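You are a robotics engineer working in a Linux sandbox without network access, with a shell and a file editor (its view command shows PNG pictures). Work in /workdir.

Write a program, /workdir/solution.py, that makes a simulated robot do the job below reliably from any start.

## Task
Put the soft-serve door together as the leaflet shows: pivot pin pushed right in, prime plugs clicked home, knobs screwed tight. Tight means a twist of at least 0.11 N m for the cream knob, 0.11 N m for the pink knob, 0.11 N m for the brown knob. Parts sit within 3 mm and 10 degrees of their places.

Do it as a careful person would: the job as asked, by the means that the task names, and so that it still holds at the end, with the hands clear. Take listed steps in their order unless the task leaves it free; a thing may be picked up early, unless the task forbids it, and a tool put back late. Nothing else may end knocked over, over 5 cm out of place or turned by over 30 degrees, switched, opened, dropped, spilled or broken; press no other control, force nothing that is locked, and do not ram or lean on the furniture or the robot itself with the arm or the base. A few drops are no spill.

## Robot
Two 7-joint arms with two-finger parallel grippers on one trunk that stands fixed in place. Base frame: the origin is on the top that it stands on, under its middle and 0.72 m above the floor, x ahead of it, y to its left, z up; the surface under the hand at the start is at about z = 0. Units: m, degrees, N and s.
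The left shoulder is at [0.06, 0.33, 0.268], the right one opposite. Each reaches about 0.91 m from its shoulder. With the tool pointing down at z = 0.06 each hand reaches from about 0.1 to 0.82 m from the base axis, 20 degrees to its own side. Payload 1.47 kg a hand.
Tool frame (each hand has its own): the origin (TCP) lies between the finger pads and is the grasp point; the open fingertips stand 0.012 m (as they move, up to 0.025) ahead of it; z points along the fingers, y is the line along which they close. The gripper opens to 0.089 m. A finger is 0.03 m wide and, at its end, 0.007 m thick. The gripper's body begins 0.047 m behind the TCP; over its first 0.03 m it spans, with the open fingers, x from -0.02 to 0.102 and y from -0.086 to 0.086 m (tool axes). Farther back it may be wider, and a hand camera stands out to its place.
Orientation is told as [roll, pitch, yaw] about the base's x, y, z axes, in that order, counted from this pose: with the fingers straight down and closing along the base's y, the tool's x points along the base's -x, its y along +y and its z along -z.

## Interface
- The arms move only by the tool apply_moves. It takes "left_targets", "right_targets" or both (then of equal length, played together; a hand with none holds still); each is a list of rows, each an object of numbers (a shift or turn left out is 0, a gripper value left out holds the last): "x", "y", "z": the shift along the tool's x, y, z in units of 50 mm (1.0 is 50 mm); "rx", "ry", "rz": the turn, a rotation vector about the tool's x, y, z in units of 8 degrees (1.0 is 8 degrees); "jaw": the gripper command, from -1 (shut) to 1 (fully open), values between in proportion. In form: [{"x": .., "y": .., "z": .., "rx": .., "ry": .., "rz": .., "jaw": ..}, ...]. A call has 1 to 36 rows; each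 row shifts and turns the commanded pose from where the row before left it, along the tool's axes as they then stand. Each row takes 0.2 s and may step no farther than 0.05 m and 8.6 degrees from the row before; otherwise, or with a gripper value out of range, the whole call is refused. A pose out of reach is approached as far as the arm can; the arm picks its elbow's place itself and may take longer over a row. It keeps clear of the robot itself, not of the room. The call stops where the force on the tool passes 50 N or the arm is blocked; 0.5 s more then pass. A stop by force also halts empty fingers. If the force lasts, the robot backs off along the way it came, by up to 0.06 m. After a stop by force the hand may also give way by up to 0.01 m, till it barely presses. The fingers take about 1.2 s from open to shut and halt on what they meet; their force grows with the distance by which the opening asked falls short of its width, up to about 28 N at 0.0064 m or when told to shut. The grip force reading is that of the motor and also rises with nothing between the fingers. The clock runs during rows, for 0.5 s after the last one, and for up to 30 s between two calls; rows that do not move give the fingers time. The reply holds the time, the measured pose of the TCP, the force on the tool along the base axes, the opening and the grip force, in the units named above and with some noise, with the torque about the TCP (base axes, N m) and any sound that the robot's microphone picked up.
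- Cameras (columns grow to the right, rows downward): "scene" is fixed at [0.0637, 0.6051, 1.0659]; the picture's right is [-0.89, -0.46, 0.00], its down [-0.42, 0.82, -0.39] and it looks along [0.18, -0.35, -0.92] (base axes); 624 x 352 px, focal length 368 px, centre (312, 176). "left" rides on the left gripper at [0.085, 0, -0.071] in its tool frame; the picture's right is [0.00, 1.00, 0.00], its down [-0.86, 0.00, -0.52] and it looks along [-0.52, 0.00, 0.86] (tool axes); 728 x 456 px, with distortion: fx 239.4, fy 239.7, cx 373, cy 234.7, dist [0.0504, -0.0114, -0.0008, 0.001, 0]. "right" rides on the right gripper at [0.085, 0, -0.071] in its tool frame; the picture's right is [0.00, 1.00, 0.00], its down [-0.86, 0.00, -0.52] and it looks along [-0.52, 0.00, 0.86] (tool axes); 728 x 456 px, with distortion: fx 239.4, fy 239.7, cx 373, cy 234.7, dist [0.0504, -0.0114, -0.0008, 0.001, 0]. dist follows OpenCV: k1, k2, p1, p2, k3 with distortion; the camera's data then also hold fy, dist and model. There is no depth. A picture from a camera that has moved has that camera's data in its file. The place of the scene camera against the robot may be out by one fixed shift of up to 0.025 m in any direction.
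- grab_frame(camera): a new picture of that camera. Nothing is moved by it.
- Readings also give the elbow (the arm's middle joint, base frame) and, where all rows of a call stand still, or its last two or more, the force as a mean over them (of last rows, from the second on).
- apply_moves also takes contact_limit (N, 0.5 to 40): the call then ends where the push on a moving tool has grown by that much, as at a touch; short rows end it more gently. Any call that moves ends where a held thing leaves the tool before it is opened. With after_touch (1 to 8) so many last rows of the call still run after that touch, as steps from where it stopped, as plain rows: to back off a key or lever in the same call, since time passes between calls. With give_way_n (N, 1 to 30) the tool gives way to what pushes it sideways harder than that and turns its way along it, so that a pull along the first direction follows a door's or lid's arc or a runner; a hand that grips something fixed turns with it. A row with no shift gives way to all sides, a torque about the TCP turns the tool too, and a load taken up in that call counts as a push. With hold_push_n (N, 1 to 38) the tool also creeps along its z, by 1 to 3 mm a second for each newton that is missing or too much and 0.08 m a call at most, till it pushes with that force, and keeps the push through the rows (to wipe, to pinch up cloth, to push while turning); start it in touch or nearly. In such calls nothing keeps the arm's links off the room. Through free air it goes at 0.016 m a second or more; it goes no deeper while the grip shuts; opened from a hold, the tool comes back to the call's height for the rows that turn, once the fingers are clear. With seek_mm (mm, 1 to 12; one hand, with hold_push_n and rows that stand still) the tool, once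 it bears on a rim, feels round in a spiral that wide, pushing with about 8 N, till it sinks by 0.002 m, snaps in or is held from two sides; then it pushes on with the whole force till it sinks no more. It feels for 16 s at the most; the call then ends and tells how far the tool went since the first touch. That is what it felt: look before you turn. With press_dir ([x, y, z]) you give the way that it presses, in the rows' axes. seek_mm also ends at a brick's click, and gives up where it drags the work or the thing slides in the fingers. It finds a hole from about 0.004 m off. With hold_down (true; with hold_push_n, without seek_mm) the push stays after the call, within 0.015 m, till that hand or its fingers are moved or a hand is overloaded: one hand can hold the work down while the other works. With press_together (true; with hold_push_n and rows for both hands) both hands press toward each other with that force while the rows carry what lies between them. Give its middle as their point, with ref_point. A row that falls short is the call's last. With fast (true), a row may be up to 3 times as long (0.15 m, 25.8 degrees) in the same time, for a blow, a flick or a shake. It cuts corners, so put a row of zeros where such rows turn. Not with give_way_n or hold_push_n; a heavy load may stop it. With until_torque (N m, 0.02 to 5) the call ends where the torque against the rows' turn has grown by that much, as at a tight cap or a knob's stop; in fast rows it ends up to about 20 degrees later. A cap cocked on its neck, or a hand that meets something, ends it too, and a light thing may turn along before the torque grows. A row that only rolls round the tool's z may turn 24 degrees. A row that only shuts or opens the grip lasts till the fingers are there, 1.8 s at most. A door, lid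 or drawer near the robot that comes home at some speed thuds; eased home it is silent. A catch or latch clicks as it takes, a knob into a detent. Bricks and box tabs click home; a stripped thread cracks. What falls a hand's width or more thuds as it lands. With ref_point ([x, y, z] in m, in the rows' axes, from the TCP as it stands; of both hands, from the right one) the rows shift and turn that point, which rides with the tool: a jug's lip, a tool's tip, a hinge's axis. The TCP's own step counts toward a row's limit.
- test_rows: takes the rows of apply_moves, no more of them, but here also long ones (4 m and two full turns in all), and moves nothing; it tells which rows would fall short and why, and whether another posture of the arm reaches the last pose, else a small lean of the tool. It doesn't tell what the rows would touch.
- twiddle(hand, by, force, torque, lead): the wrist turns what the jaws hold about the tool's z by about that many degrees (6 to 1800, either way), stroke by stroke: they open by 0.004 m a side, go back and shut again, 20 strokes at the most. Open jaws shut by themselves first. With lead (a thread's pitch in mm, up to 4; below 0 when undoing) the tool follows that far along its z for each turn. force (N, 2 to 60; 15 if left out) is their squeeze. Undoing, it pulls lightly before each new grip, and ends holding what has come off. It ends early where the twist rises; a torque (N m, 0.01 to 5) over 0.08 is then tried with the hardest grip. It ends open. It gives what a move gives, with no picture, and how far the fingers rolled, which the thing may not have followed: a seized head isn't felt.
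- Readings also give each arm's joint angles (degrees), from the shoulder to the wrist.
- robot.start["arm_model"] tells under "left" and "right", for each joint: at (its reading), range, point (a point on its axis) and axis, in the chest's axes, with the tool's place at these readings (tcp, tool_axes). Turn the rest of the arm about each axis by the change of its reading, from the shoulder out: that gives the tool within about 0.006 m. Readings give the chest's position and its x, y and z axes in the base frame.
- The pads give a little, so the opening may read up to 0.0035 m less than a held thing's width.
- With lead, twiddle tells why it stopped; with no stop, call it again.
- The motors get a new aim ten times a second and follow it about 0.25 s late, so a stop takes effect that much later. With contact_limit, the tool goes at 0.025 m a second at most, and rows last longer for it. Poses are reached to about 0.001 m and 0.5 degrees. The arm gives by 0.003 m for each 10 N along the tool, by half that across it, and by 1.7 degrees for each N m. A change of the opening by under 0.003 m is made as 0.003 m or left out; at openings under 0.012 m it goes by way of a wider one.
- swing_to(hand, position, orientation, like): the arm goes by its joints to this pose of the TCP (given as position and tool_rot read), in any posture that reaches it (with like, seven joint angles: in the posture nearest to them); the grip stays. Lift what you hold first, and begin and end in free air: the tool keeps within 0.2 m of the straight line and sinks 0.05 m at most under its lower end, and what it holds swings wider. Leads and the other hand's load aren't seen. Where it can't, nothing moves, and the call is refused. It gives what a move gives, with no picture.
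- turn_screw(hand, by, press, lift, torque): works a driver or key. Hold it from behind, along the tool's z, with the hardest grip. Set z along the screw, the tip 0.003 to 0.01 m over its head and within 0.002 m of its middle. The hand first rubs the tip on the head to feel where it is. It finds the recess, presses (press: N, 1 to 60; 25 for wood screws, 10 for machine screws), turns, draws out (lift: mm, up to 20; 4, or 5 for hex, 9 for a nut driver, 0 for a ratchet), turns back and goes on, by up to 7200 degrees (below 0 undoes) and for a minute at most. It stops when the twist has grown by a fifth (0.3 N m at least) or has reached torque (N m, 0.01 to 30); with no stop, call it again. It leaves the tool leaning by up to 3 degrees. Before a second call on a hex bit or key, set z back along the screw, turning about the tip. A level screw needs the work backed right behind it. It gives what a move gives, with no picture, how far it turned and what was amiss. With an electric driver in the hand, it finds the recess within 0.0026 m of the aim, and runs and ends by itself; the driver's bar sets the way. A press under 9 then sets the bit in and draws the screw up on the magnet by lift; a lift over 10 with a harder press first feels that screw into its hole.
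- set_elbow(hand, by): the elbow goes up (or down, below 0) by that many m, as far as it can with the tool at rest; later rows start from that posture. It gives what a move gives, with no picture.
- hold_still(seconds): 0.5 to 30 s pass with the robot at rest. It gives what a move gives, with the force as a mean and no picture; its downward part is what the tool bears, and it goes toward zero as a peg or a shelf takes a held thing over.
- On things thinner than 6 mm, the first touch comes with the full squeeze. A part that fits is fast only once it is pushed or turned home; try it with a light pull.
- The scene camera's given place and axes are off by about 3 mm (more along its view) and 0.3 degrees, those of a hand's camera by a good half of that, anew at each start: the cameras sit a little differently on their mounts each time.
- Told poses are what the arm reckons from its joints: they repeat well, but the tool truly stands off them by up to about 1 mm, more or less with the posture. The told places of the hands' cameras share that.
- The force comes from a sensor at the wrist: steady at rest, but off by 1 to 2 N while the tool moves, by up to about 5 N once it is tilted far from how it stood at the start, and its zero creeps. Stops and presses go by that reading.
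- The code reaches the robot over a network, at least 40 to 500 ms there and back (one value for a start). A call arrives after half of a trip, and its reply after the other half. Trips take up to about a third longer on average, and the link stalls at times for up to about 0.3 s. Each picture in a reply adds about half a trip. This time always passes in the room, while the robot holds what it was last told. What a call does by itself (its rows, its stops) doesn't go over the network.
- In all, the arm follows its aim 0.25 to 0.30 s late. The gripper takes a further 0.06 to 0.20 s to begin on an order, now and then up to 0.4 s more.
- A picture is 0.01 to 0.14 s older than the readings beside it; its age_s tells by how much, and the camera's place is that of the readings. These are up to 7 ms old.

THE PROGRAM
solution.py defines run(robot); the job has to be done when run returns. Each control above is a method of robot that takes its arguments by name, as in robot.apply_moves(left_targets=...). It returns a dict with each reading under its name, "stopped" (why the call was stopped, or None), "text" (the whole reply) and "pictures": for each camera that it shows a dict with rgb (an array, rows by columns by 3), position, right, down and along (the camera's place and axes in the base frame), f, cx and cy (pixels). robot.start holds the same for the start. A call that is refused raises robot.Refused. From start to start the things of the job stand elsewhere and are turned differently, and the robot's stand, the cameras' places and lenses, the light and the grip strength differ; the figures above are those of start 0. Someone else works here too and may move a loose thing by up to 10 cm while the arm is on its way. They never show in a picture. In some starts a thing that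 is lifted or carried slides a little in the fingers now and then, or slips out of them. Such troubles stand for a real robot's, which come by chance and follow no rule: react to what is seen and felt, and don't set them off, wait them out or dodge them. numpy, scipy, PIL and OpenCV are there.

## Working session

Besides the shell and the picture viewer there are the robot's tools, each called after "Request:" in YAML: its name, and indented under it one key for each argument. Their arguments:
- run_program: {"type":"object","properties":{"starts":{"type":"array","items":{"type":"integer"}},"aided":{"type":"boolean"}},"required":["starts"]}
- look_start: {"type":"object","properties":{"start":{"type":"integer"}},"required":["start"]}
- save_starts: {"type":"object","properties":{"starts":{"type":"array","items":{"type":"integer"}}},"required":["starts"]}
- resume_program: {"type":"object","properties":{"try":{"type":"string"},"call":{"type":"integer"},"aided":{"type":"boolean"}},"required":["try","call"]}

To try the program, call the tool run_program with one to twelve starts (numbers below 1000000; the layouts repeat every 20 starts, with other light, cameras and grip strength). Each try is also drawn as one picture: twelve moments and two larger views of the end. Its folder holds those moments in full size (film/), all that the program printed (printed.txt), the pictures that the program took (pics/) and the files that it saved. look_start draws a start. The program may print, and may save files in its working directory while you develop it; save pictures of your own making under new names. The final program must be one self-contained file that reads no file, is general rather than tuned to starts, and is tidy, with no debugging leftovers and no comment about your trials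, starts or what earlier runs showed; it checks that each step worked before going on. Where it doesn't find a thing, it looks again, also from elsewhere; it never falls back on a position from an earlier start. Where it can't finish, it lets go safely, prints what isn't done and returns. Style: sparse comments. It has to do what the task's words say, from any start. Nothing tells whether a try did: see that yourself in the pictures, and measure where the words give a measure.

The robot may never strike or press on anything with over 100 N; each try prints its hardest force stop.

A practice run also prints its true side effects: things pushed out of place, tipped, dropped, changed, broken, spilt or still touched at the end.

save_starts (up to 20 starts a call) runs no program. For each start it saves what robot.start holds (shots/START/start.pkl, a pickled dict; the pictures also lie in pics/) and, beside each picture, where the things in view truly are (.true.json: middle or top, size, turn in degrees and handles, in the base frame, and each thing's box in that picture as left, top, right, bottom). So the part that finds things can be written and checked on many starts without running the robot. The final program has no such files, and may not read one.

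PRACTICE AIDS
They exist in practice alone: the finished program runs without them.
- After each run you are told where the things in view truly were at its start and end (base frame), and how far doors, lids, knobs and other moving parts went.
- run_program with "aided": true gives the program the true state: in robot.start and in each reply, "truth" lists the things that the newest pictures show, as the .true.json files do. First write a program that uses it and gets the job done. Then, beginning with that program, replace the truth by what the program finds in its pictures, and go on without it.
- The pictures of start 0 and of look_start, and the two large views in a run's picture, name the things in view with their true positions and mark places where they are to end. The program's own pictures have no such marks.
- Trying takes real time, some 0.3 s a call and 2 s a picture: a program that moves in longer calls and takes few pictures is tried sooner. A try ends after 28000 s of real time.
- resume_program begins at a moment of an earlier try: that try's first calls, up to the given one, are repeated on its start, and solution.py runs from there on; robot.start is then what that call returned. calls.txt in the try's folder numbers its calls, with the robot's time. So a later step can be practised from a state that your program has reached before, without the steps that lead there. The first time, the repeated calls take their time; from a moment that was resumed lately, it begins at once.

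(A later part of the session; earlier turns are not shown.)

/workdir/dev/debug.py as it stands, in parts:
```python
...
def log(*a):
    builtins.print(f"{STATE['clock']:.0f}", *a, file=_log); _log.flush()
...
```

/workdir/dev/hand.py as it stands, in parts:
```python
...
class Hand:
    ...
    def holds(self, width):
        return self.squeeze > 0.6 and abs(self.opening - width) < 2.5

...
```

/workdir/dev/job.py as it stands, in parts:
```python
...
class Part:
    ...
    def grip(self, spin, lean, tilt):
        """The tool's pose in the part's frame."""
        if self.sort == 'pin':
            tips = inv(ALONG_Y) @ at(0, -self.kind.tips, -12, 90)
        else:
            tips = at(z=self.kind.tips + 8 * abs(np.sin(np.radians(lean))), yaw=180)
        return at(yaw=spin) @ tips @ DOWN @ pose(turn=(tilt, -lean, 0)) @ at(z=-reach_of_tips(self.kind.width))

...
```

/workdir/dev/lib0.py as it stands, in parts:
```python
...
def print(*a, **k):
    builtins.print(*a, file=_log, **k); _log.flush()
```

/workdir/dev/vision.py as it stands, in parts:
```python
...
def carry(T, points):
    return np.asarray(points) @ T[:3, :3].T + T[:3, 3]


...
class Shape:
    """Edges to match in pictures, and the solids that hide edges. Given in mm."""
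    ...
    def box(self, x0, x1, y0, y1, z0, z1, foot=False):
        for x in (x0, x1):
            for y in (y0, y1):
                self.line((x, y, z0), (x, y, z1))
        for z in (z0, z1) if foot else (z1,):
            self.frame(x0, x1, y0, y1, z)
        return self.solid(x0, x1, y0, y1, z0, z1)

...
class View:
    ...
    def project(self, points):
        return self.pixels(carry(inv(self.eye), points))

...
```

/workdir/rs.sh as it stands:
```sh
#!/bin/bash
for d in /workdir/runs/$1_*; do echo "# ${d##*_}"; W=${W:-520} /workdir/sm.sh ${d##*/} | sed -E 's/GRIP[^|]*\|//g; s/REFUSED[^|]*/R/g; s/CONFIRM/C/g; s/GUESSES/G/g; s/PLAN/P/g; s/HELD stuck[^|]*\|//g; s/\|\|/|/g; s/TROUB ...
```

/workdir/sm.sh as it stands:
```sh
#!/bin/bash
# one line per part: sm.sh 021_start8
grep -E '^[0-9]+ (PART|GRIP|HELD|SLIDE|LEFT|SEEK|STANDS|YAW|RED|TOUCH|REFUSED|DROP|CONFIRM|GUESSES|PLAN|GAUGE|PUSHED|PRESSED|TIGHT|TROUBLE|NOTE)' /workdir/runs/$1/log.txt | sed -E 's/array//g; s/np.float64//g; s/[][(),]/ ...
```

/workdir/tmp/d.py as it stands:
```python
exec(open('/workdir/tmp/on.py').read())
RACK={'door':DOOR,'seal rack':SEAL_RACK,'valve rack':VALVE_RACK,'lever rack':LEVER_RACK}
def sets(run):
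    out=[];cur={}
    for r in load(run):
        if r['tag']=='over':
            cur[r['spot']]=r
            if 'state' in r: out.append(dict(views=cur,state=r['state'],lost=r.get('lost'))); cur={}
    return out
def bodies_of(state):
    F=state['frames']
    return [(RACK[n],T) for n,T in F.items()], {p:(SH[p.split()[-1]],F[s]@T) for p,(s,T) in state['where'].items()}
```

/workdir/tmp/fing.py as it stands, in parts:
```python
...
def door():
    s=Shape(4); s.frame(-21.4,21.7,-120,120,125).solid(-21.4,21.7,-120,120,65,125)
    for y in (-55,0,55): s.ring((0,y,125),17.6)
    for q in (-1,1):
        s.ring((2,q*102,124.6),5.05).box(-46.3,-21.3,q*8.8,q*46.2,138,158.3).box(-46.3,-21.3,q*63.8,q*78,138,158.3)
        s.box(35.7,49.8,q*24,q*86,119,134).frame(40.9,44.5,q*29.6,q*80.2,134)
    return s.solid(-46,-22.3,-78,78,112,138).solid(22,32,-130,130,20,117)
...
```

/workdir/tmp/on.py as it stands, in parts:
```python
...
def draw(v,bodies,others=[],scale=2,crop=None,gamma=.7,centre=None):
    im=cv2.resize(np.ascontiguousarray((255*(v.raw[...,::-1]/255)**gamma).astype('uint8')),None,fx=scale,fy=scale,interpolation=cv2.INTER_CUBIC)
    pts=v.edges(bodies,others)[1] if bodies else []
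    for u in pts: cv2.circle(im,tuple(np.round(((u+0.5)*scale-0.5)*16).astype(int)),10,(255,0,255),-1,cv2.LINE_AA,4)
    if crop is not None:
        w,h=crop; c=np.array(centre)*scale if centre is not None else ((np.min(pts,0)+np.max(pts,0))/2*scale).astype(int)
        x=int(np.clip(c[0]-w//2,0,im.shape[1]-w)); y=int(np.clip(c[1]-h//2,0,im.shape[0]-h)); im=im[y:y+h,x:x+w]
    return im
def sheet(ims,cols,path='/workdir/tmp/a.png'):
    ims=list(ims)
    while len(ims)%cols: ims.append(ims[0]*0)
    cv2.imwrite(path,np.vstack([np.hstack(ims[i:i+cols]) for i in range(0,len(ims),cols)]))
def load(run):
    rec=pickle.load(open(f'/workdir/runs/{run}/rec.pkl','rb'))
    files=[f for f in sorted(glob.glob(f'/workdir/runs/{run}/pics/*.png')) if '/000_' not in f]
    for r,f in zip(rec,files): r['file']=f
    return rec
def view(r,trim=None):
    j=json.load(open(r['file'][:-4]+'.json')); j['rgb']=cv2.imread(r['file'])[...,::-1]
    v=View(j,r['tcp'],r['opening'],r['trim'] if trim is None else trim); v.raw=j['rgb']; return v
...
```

```bash
cd /workdir; W=900 ./rs.sh 048
```

```text
# start41
v card:DROP 0.25|C 0.39|G 1.1 0.8 -0.2|C 0.67 150 -88 55 117 e 8|P lie 6 3 146 -69 63 -2 0 103 0 -6.5|P lie 425 638 46 -33 -23 -135.|C 0.75 434 655 2 90 e 0|P lie 6 60 466 664 23 0 0 -164 -32.9 -0.1|P lie 449 625 31 0 0 120.|C 0.72 433 653 1 91 e 1|!! lies where the fingers cannot take it|
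c card:DROP 0.11|C 0.89 136 -19 44 0 e 1|NOTE RESCUED|
l lever:|DROP 0.64|C 0.23|G 0.6 -0 -0.1|C 0.55 158 -8 59 45 e 4|R|R|R|R|R|R|R|R|R|R|R|R|C 0|C 0.06|NOTE it was not found again|C 0.23|G 0.6 -0.2 -0.2|C 0.56 161 -6 55 42 e 4|P home 6 11 158 -26 69 27 0 14 9 -6.5|TOUCH 19|NOTE the fingers met something on their way to it|C 0.85 162 -4 57 34 e 1|P home 6 11 155 -21 73 -19 0 -167 -6.5 -9 |P home 199 2 63 0 -29 158.|H -0.7 -0.4 -1 -2 0|HELD low -0.3 -0.3 -0.6 -2 0|L -0.6|C 0.83 202 10 41 1 e 1|NOTE RESCUED|
p pin:|DROP 0.56|C 0.75 320 -22 32 91 e 3|NOTE RESCUED|
c knob:|DROP 0.07|C 0.04|G 2.6 0 -0.1|C 0.86 289 -52 28 83 e 1|P lie 6 18 274 -31 41 0 0 127 36.3 -12.8|P lie 458 653 35 0 0 0.|C 0.5 433 654 14 84 e 1|C 0.1|G 0.5 0.2 0.2|C 0.38|C 0|C 0|NOTE it was not found again|C 0.09|G 0.1|C 0|NOTE it was not found again|C 0.09|G 0.4 0.2 0.0|C 0|C 0|C 0|NOTE it was not found again|C 0.09|G 0.3 -0.3|C 0|C 0.31|NOTE it was not found again|C 0.07|G 0.1 0.1|C 0.3|C 0|NOTE it was not found again|C 0.1|G 0.4|C 0|NOTE it was not found again|C 0.1|G 0.4 -0.2 -0.2|C 0.5 432 655 16 80 e 2|C 0|R|R|R|C 0|NOTE it was not found again|C 0.09|G 0.3|C
m seal:|DROP 0.94|C 0|G 3.7|C 0.97 292 577 9 156 e 1|P home 6 19 288 578 37 0 39 157 -14.3 -1.2|P home 242 254 160 0 15 -150.|NOTE it is not in the fingers|C 0|G 4.0|C 0.98 294 583 9 157 e 2|P home 2.5 19 294 582 33 0 -30 159 11 -4.5|P home 246 251 154 0 -53 -179.|H 1.6 0.1 1.3 -70 179|HELD low 1.2 0.3 1.6 -70 179|L 0.4|NOTE RESCUED|RED 592 0.3 -0.5|
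# start42
v card:DROP 0.36|C 0.37|G 0.8 0.6 0.4|C 0.4|C 0.74 104 -86 54 127 e 1|P home 6 3 97 -102 83 -1 0 -115 0 -9.|R|P home 114 -65 76 0 -53 -115.|H -0.4 0.3 1.1 0 0|HELD low 0.1 -0.2 0.9 0 0|L 20.4|SEEK 1.1|C 0.84 108 -78 46 1 e 1|NOTE RESCUED|
c card:DROP 0.98|C 0.28|G 2.2|C 0.94 246 56 1 91 e 1|P lie 1 50 265 50 28 0 -30 164 14.9 -0.6|P lie 1 50 269 49 28 0 -39 164 14.9 -0.6|P home 119 6 70 0 50 154.|H 0.5 0.6 -0.1 -180 1|HELD low 0.7 0.5 -0.4 -180 1|L 63.9|SEEK 57.8|SEEK 57.8|H 0.7 0.8 -0.2 -180 1|HELD low 0.7 0.9 0 -180 1|L 63.1|SEEK 54.2|SEEK 54.2|H 1.1 0.7 -0.1 -180 1|HELD low 0.4 0.9 0.2 -180 0|L 62.6|SEEK 51.2|SEEK 49.3|SEEK 49.3|H 1.3 0.5 -0.4 -180 1|HELD low 0.3 0.1 -0.4 -180 1|L 68.3|SEEK 68.3|P lie 377 638 44 0 -33 30.|C 0.91 396 649 1 90 e 1|P lie 1 60 396 649 21 0 0 120 0 -0.6|P lie 396 649 32 0 0 120.|C 0.89 396 649 2 90 e 1|P lie 2.5 50 377 639 23 0 0 -151 0 -0.6|P lie 385 631 33 0 0 -120.|C 0.91 396 648 1 90 
l lever:|DROP 0.04|C 0|G 0.5|C 0.79 148 -32 34 68 e 1|P home 6 11 151 -17 56 0 -30 -25 12 -16.1|TOUCH 3|NOTE the fingers met something on their way to it|C 0.79 148 -32 34 68 e 0|P home 6 11 152 -17 56 0 -30 -25 12.1 -16.1|P home 201 2 52 0 38 80.|H 1.5 -0.6 0.1 -5 1|SLIDE 0 0 0 0 0 -3.5 0.28 0.55|HELD low 1.5 -0.4 0 -1 1|L 7.5|SEEK -0.3|C 0.69 209 -22 42 1 e 1|NOTE RESCUED|
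p pin:|DROP 0.92|C 0|G 3.2 3.1 -0.0|C 0.8 313 92 7 88 e 2|P home 2.5 6 301 76 31 0 39 -126 -11 -4.5|TOUCH 86|NOTE the fingers met something on their way to it|C 0.8 313 93 7 88 e 1|P home 2.5 6 301 76 30 0 39 -126 -11 -4.5|P home 2.5 6 300 74 30 0 47 -126 -11 -4.5|TOUCH 82|NOTE the fingers met something on their way to it|C 0.79 313 92 7 88 e 1|P home 2.5 6 301 76 30 0 39 -126 -11 -4.5|P home 2.5 6 299 74 30 0 47 -126 -11 -4.5|TOUCH 80|NOTE the fingers met something on their way to it|C 0.82 313 92 7 88 e 1|P home 2.5 6 301 76 30 0 39 -126 -11 -4.5|P home 2.5 6 299 74 29 0 47 -126 -11 -4.5|P lie 6 17 266 29 28 0 0 54 -63 -4.3|P lie 317 649 38 0 0 -0.|C 0.77 397 648 8 88 e 1|P home 6 6 370 648 28 0 0 -1 -11 -4.5|P home 272 -147 53 0 -2 64.|H 0.6 -0.9 1.4 90 90|HELD low 0.1 -1 1.1 90 90|L 6.9|C 0.79 284 -122 3
c knob:|DROP 0.35|C 0.05|G 2.2 0.1 -0.0|C 0.81 260 -108 30 90 e 2|P home 6 26 274 -116 46 0 -39 152 6.5 -9 |P home 252 -94 54 0 51 4.|H 1.2 0.8 2 32 1|HELD low 1.9 0 1.4 32 1|L 8.0|SEEK 0.3|C 0.7 236 -95 39 0 e 0|NOTE RESCUED|
m seal:|DROP 0.56|C 0|G 4.2|C 0.97 240 525 18 166 e 1|P home 6 19 243 521 41 4 15 112 -11 -4.5|TOUCH 3|NOTE the fingers met something on their way to it|C 0.96 240 526 19 17 e 2|P home 6 19 240 521 42 0 15 91 -11 -4.5|NOTE it slipped out of the fingers|C 0.96 233 526 17 11 e 1|P home 6 19 233 526 39 0 0 81 0 -3.3|NOTE it slipped out of the fingers|C 0.97 229 528 15 0 e 2|P home 6 19 229 528 36 0 0 91 0 -3.3|NOTE it slipped out of the fingers|C 0.96 230 529 15 179 e 2|P home 6 19 230 529 36 0 0 98 0 -3.3|P home 234 250 154 0 1 180.|H -0.1 -0.5 1.6 -27 1|HELD low -0.2 -1 1.6 -27 1|L 0.0|NOTE RESCUED|RED 588 1 0.3|
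# start45
v card:DROP 0.09|C 0.69 107 -552 45 0 e 1|NOTE RESCUED|
c card:DROP 0.15|C 0.64 120 -470 45 1 e 1|NOTE RESCUED|
l lever:DROP 0.04|C 0.4|G -0.1 -0.1 -0.2|C 0.68 193 -469 44 13 e 1|P stand 6 11 185 -466 74 0 -15 170 0 -9.|P stand 393 -651 63 0 -2 -0.|C 0.6 379 -650 35 0 e 1|P home 6 11 391 -650 62 0 -15 -13 0 -9.|P home 181 -466 67 0 -15 162.|H 0.2 -0.5 -0.3 0 0|HELD low 0.6 -0.7 -0.6 1 0|L 0.6|C 0.62 191 -467 41 0 e 1|NOTE RESCUED|
p pin:|DROP 0.56|C 0.82 291 -541 32 91 e 1|NOTE RESCUED|
c knob:|DROP 0.07|C 0.09|G 2.2 -0.2|C 0.68 215 -553 30 77 e 3|P lie 6 18 236 -531 47 -12 0 -128 -41.4 -10.2|P lie 408 -676 42 0 6 120.|C 0.77 392 -654 14 82 e 2|P home 6 26 382 -645 35 -14 29 112 -9 -6.5|P home 253 -541 54 0 -52 141.|H -0.6 -0.3 0.4 81 1|HELD low -1 -0.5 -0.2 81 1|L 0.4|C 0.69 237 -530 39 1 e 1|NOTE RESCUED|
m seal:|DROP 0.65|C 0|G 4.6|C 0.95 349 -44 21 155 e 1|P stand 2.5 19 350 -38 37 0 0 84 6.5 -9 |P stand 393 -651 30 0 -25 -0.|C 0.98 394 -653 2 179 e 1|P home 2.5 19 394 -653 26 0 0 -99 0 -1.2|P home 235 -251 155 0 -1 180.|H 0.4 0.3 2.9 -118 1|HELD low 0.2 0.2 2.6 -118 1|L -0.0|NOTE RESCUED|RED 595 0.1 -1 |
# start49
v card:DROP 0.95|C 0.21|G 0.8 0.7 0.7|C 0.5 212 -581 50 91 e 7|C 0.91 212 -575 45 175 e 1|P home 6 3 209 -576 82 -5 0 109 0 -9.|P home 115 -609 82 0 0 93.|H 0.3 -0.8 4.7 1 0|HELD low 0.4 -0.6 5 0 0|L 6.5|SEEK 6.2|H 0.4 0.3 4.4 0 0|GAUGE 6.4 False|HELD low 0.8 -0.9 -1.5 0 0|L 19.9|SEEK -0.3|C 0.77 113 -605 45 0 e 1|NOTE RESCUED|
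c card:DROP 0.03|C 0.47 110 -526 43 3 e 14|G 1.9 1.7 0.6|C 0.65 111 -515 53 55 e 1|P lie 6 3 111 -501 80 1 -15 91 0 -9.|P lie 389 -642 45 -32 18 139.|NOTE it slipped out of the fingers|C 0.21|G 3.9 0.6 0.6|C 0.94 347 -496 0 90 e 2|!! lies where the fingers cannot take it|
l lever:DROP 0.48|C 0.24|G 0.1 -0.2|C 0.77 130 -516 55 58 e 1|P home 6 11 114 -520 65 -5 15 -175 -6.5 -9 |P home 180 -510 59 0 -43 175.|H 0.3 0.2 1.1 0 1|HELD low -0.4 0.4 0.8 0 1|L 2.1|C 0.79 180 -509 41 0 e 1|NOTE RESCUED|
p pin:|DROP 0.04|C 0.73 291 -564 33 90 e 2|NOTE RESCUED|
c knob:|DROP 0.73|C 0.09|G 2.1 -0.2|C 0.8 270 -590 28 83 e 2|P lie 6 26 269 -584 45 12 0 -112 6.5 -9 |TOUCH 9|NOTE the fingers met something on their way to it|C 0.79 270 -589 28 82 e 1|P lie 6 26 272 -578 48 -6 0 69 0 -6.5|TOUCH 9|NOTE the fingers met something on their way to it|C 0.82 270 -590 29 83 e 2|P lie 6 26 269 -584 45 12 0 -111 6.5 -9 |TOUCH 9|NOTE the fingers met something on their way to it|C 0.76 270 -589 28 81 e 1|P lie 6 26 272 -578 48 -6 0 69 0 -6.5|TOUCH 9|NOTE the fingers met something on their way to it|C 0.77 271 -590 29 82 e 2|P lie 6 26 271 -578 46 12 0 -111 0 -9.|TOUCH 9|NOTE the fingers met something on their way to it|C 0.76 270 -590 28 82 e 2|P lie 6 26 268 -584 45 12 0 -112 6.5 -9 |TOUCH 9|NOTE the fingers met something on their way to it|C 0.8 270 -589 28 83 e 1|P lie 6 26 272 -579 48 
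m seal:|DROP 0.39|C 0|G 5.1|C 0.93 371 10 19 164 e 2|P home 2.5 19 371 4 40 0 -15 94 0 -3.3|NOTE the grip missed it|C 0.95 367 8 18 166 e 1|P home 2.5 19 368 12 41 0 -39 -91 11 -4.5|P home 245 -250 155 0 -53 -180.|H 0.3 -0.1 -0.4 53 176|HELD low 0.1 -0.5 -0.1 53 176|L 0.0|NOTE RESCUED|RED 579 -0.4 0.7|
```

```bash
cd /workdir && grep -nE 'passed|blocked' runs/048_start42/log.txt | cut -c1-260 | head -10; echo; grep -A9 -m1 'PLAN home \[119' runs/048_start42/log.txt | cut -c1-220;  grep -B6 -m1 'LEFT 63.9' runs/048_start42/log.txt | cut -c1-220; echo; grep -B6 -m1 'TOUCH 86' runs/048_start42/log.txt | cut -c1-250; echo; grep -B8 -A1 -m1 'NOTE it slipped' runs/048_start49/log.txt | cut -c1-230
```

```text
239:313     move<travel [265.5  48.9 114.   -1.1 -30.4 164.2] w 89.2 1.0 F [-1.2, -1.0, 2.4] q [ 43   8   2 127  14  73  22] stopped in row 6 (left hand): the force on the tool passed its limit at 50 N (the readings are from after the stop); the commanded pose
683:1052     jaws<retrieve [ 283.    73.6  120.8   -6.7   39.9 -129.5] w 51.6 4.2 F [-15.1, 6.3, 13.1] q [ 63   4   6 134 -32  73 140] stopped in row 1 (left hand): the force on the tool passed its limit at 53 N (the readings are from after the stop); the comm
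705:1083     move<travel [ 301.3   73.4  117.2   -0.9   39.4 -126.6] w 89.2 0.0 F [0.1, -0.8, 1.5] q [ 62   3   4 136 -36  68 142] stopped in row 6 (left hand): the force on the tool passed its limit at 50 N (the readings are from after the stop); the commande
710:1089     jaws<retrieve [ 286.9   68.7  112.8   -5.4   48.6 -128.2] w 65.6 1.5 F [-1.9, 1.1, 3.8] q [ 69  12   3 130 -36  78 147] stopped in row 1 (left hand): the force on the tool passed its limit at 56 N (the readings are from after the stop); the comman
732:1120     move<travel [ 301.1   73.2  116.8   -1.    39.5 -126.5] w 89.6 1.6 F [-0.6, -0.6, 3.2] q [ 62   4   4 136 -36  68 142] stopped in row 6 (left hand): the force on the tool passed its limit at 50 N (the readings are from after the stop); the command
737:1126     jaws<retrieve [ 285.2   69.4  112.4   -5.5   48.6 -128.5] w 62.8 2.9 F [-4.5, 2.1, 5.2] q [ 69  11   3 130 -36  78 147] stopped in row 1 (left hand): the force on the tool passed its limit at 56 N (the readings are from after the stop); the comman
759:1157     move<travel [ 301.2   73.3  117.6   -0.4   39.3 -126.3] w 89.2 0.1 F [0.4, -0.3, 1.7] q [ 62   3   4 137 -36  68 142] stopped in row 6 (left hand): the force on the tool passed its limit at 50 N (the readings are from after the stop); the commande
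763:1162     move<travel [ 298.5   71.   113.    -0.4   47.4 -126.6] w 89.2 0.5 F [-0.5, -1.8, 0.2] q [ 68   9   2 133 -40  74 148] stopped in row 6 (left hand): the force on the tool passed its limit at 50 N (the readings are from after the stop); the command

333 PLAN home [119.   6.  70.  -0.  50. 154.]
334     swing<travel<insert [148.8   6.3 329.6  -0.1  50.5 154.4] w 50.0 26.3 F [-0.2, -0.1, -0.2] q [101 -45   2 151 -51  70  95] 
334     picture 58
336     move<insert [118.7   6.7 139.   -0.2  50.5 154.4] w 50.0 26.8 F [-0.3, -0.3, -0.4] q [ 96 -22  10 164 -67  51 131] 
336     picture 59
336 HELD high [ 0.5  0.6 -0.1] -180 1
337     move<insert [117.8   5.6 133.6  -0.1  50.5 154.4] w 50.0 25.9 F [-0.5, 0.3, -0.2] q [ 96 -20  10 164 -68  51 133] left hand out of reach, approached as far as the arm can: row 1 (row 1: the arm would meet the rob
337     picture 60
337 HELD low [ 0.7  0.5 -0.4] -180 1
338     move<insert [117.9   5.8 133.6  -0.1  50.5 154.4] w 50.0 25.7 F [-0.5, 0.3, -0.2] q [ 96 -20  10 164 -68  51 133] left hand out of reach, approached as far as the arm can: row 1 (row 1: the arm would meet the rob
336 HELD high [ 0.5  0.6 -0.1] -180 1
337     move<insert [117.8   5.6 133.6  -0.1  50.5 154.4] w 50.0 25.9 F [-0.5, 0.3, -0.2] q [ 96 -20  10 164 -68  51 133] left hand out of reach, approached as far as the arm can: row 1 (row 1: the arm would meet the rob
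337     picture 60
337 HELD low [ 0.7  0.5 -0.4] -180 1
338     move<insert [117.9   5.8 133.6  -0.1  50.5 154.4] w 50.0 25.7 F [-0.5, 0.3, -0.2] q [ 96 -20  10 164 -68  51 133] left hand out of reach, approached as far as the arm can: row 1 (row 1: the arm would meet the rob
346     move<insert [117.9   5.8 133.6  -0.1  50.5 154.4] w 50.0 26.6 F [-0.3, 0.2, -0.2] q [ 96 -20  10 164 -68  51 133] 
346 LEFT 63.9

1041 PLAN home 2.5 6 [ 301.   76.   31.    0.   39. -126.] [-11.   -4.5]
1047     move<rise [ 314.9   94.5  330.1    0.    -0.  -152.9] w 88.8 0.0 F [-0.2, -0.2, 0.1] q [ 40 -26   2 125   1  81  69] 
1049     swing<travel<retrieve [ 301.3   75.6  330.5    0.    39.  -126.7] w 88.8 0.0 F [-0.3, 0.3, -0.5] q [ 66 -13   3 118 -32  97 124] 
1051     move<travel [ 297.9   72.4  112.5   -2.3   39.4 -127.9] w 90.4 3.2 F [-10.8, 3.4, 34.5] q [ 62   4   4 136 -36  68 142] 
1052     jaws<retrieve [ 283.    73.6  120.8   -6.7   39.9 -129.5] w 51.6 4.2 F [-15.1, 6.3, 13.1] q [ 63   4   6 134 -32  73 140] stopped in row 1 (left hand): the force on the tool passed its limit at 53 N (the readings are from after the stop); th
1053     move<retrieve [ 292.3   72.   116.1   -4.2   39.4 -128.1] w 81.2 0.1 F [-0.5, -2.6, -0.8] q [ 62   4   5 135 -34  70 141] stopped in row 1 (left hand): CONTACT
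1053 TOUCH 86

469     move<retrieve [ 110.9 -501.8   79.4    0.4  -15.1   91.3] w 11.6 0.1 F [0.0, 0.3, -0.2] q [-74 -33  -3 172   1  56  11] 
471     jaws<take [ 111.  -501.9   79.4    0.4  -15.    91.3] w 2.7 24.1 F [-0.2, 0.1, -0.1] q [-74 -33  -3 172   1  56  11] 
473     move<take [ 110.9 -501.8  108.5    0.4  -15.    91.3] w 2.7 25.0 F [-0.2, 0.2, 0.0] q [-74 -39  -3 169   1  64  12] 
475     move<rise [ 111.3 -501.3  329.6    0.5  -15.    91.3] w 2.7 24.6 F [-0.1, 0.2, -0.4] q [-75 -46  -2 136   2 105  13] 
477     swing<travel<<genexpr> [ 389.7 -642.7  329.8  -31.4   18.   139.4] w 2.7 24.8 F [0.0, -1.2, 0.0] q [-58 -12  -2 120  38  71 -36] 
478     move<travel [ 389.  -642.7  330.1  -31.9   18.1  139.1] w 2.7 25.2 F [-0.1, -0.7, 0.0] q [-58 -12  -2 120  38  71 -37] 
478 PLAN lie [ 389. -642.   45.  -32.   18.  139.]
480     move<put_away [ 389.5 -643.2  130.4  -32.    18.1  139.2] w 0.0 22.2 F [-0.5, -0.4, 0.4] q [-54   4  -2 135  52  47 -60] heard: thud | stopped in row 6 (right hand): the held thing left the tool; the commanded pose is now 
480 NOTE it slipped out of the fingers
483     move<rise [ 388.9 -642.9  330.2  -31.8   18.   139.1] w 0.0 22.7 F [-0.4, -0.5, -0.3] q [-54 -12  -5 120  37  71 -36] 
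```

```bash
cd /workdir && cat > tmp/c10.py <<'E'
exec(open('/workdir/tmp/d.py').read())
rec=load('048_start42'); ims=[]
r=[r for r in rec if r['tag']=='stuck'][0]; ims.append(draw(view(r),[],[],1))
r=[r for r in rec if r['tag']=='over'][0]; ims.append(draw(view(r),[],[],1))
sheet(ims,2)
E
python3 tmp/c10.py; ls runs/048_start42/film | head -20
```

```text
00_0s.png
01_59s.png
02_105s.png
03_152s.png
04_237s.png
05_378s.png
06_592s.png
07_775s.png
08_962s.png
09_1141s.png
10_1410s.png
11_1696s.png
```

View /workdir/tmp/a.png

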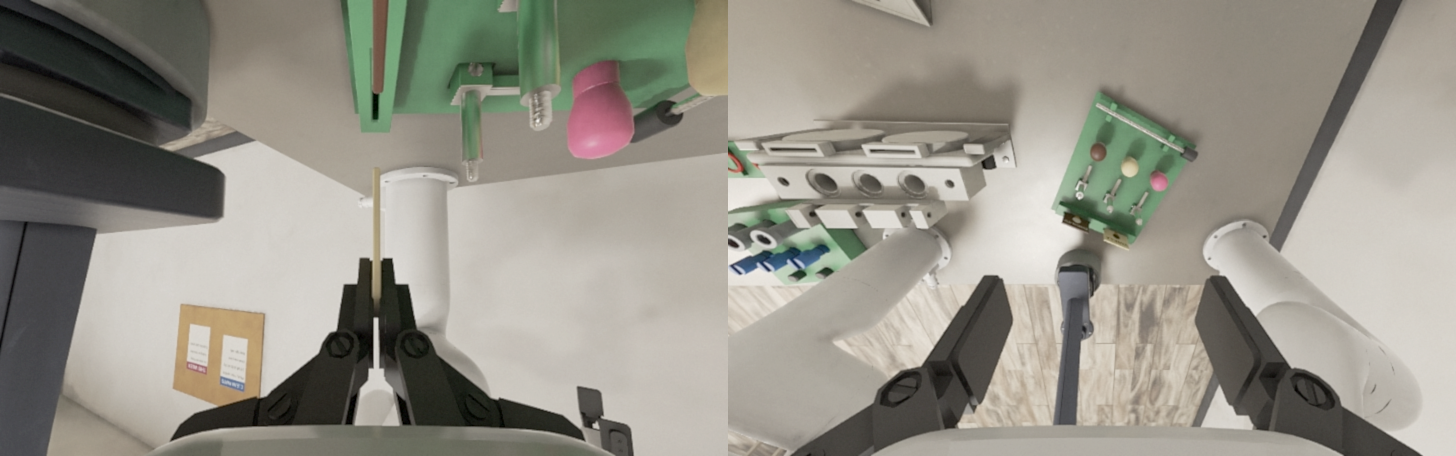

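```bash
cd /workdir
cat > tmp/c10.py <<'E'
exec(open('/workdir/tmp/d.py').read())
ims=[]
S=Shape(2)
for y in (62,-40): S.box(117,133,y-5,y+5,15,38)
for run,name,ks in (('048_start49','cream knob',(3,4,5)),('048_start42','pivot pin',(0,1,2))):
    rec=[r for r in load(run) if r['tag']=='close' and r['part']==name and 'state' in r]
    for k in ks:
        r=rec[k]; v=view(r); F=r['state']['frames']['lever rack']
        ims.append(draw(v,[(S,F)],[],3,(620,480),centre=v.project(carry(F,[(.095,0,.02)]))[0]))
sheet(ims,3)
E
python3 tmp/c10.py
```

```text
(no output)
```

View /workdir/tmp/a.png

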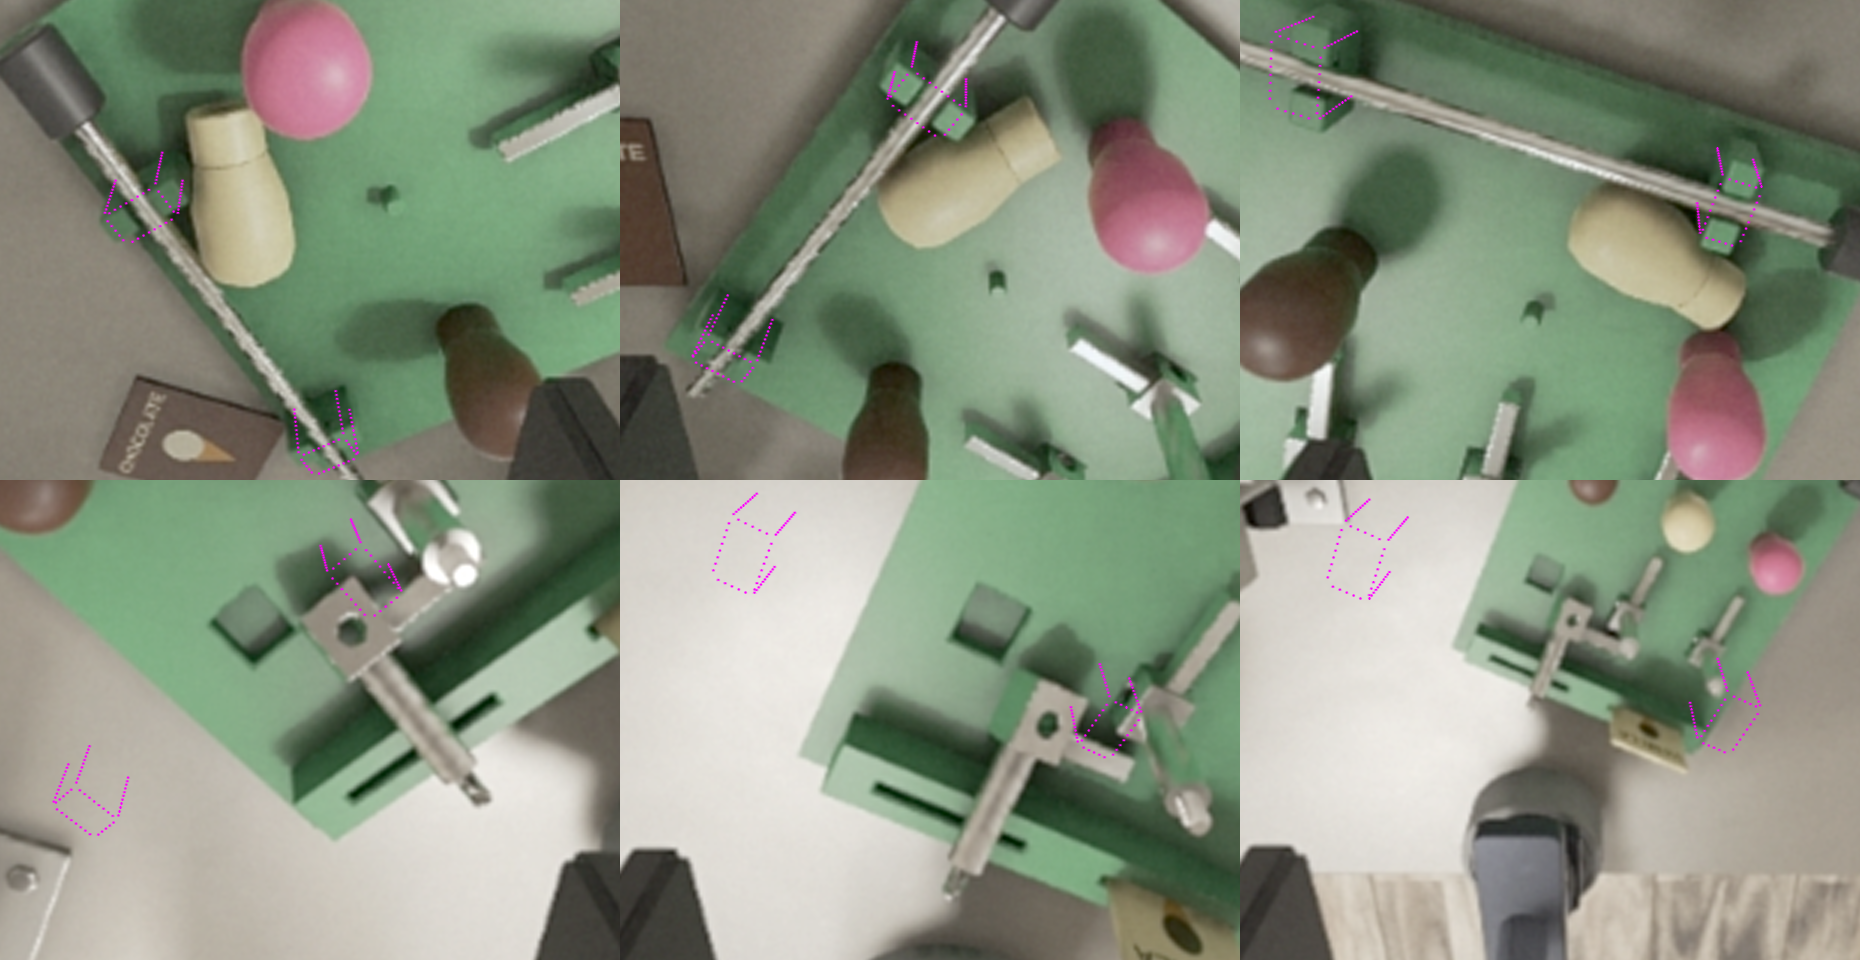

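```bash
cd /workdir && ls runs/048_start42/pics | grep png | sed -n '4,6p;20,22p'; sed -i "s#files=\[f for f in sorted(glob.glob(f'/workdir/runs/{run}/pics/\*.png'))#files=[f for f in sorted(glob.glob(f'/workdir/runs/{run}/pics/*.png'),key=lambda f:int(f.split('/')[-1].split('_')[0]))#" tmp/on.py; grep -c "key=lambda f:int" tmp/on.py
python3 - <<'E'
import glob,re,collections,numpy as np
D=collections.defaultdict(list)
for f in glob.glob('/workdir/runs/04[04]_*/log.txt'):
    k=0
    for l in open(f):
        if ' PART ' in l: p=l.split()[-1]; k=0
        m=re.search(r'REFIT \[.*?\] \[([\d.]+), [\d.]+\] \[([\d.]+), ([\d.]+)\]',l)
        if m and float(m[1])>.4: D[p,min(k,1)].append(float(m[2])); k+=1
for k in sorted(D): print(k,len(D[k]),np.round(np.percentile(D[k],[0,3,10,50]),2))
E
```

```text
002_right.png
005_left.png
011_left.png
063_left.png
068_left.png
074_left.png
1
('card', 0) 40 [0.73 0.74 0.79 0.9 ]
('card', 1) 40 [0.67 0.72 0.76 0.86]
('knob', 0) 57 [0.63 0.66 0.77 0.86]
('knob', 1) 59 [0.68 0.72 0.87 0.92]
('lever', 0) 70 [0.57 0.68 0.72 0.8 ]
('lever', 1) 70 [0.65 0.67 0.7  0.79]
('liner', 0) 72 [0.64 0.65 0.66 0.74]
('liner', 1) 72 [0.66 0.67 0.7  0.74]
('pin', 0) 22 [0.65 0.65 0.66 0.72]
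('pin', 1) 32 [0.48 0.48 0.55 0.64]
('plug', 0) 38 [0.72 0.74 0.76 0.86]
('plug', 1) 38 [0.65 0.65 0.67 0.75]
('seal', 0) 72 [0.95 0.98 0.99 1.  ]
('seal', 1) 74 [0.27 0.76 0.79 0.86]
('valve', 0) 72 [0.75 0.78 0.8  0.88]
('valve', 1) 72 [0.75 0.78 0.8  0.83]
```

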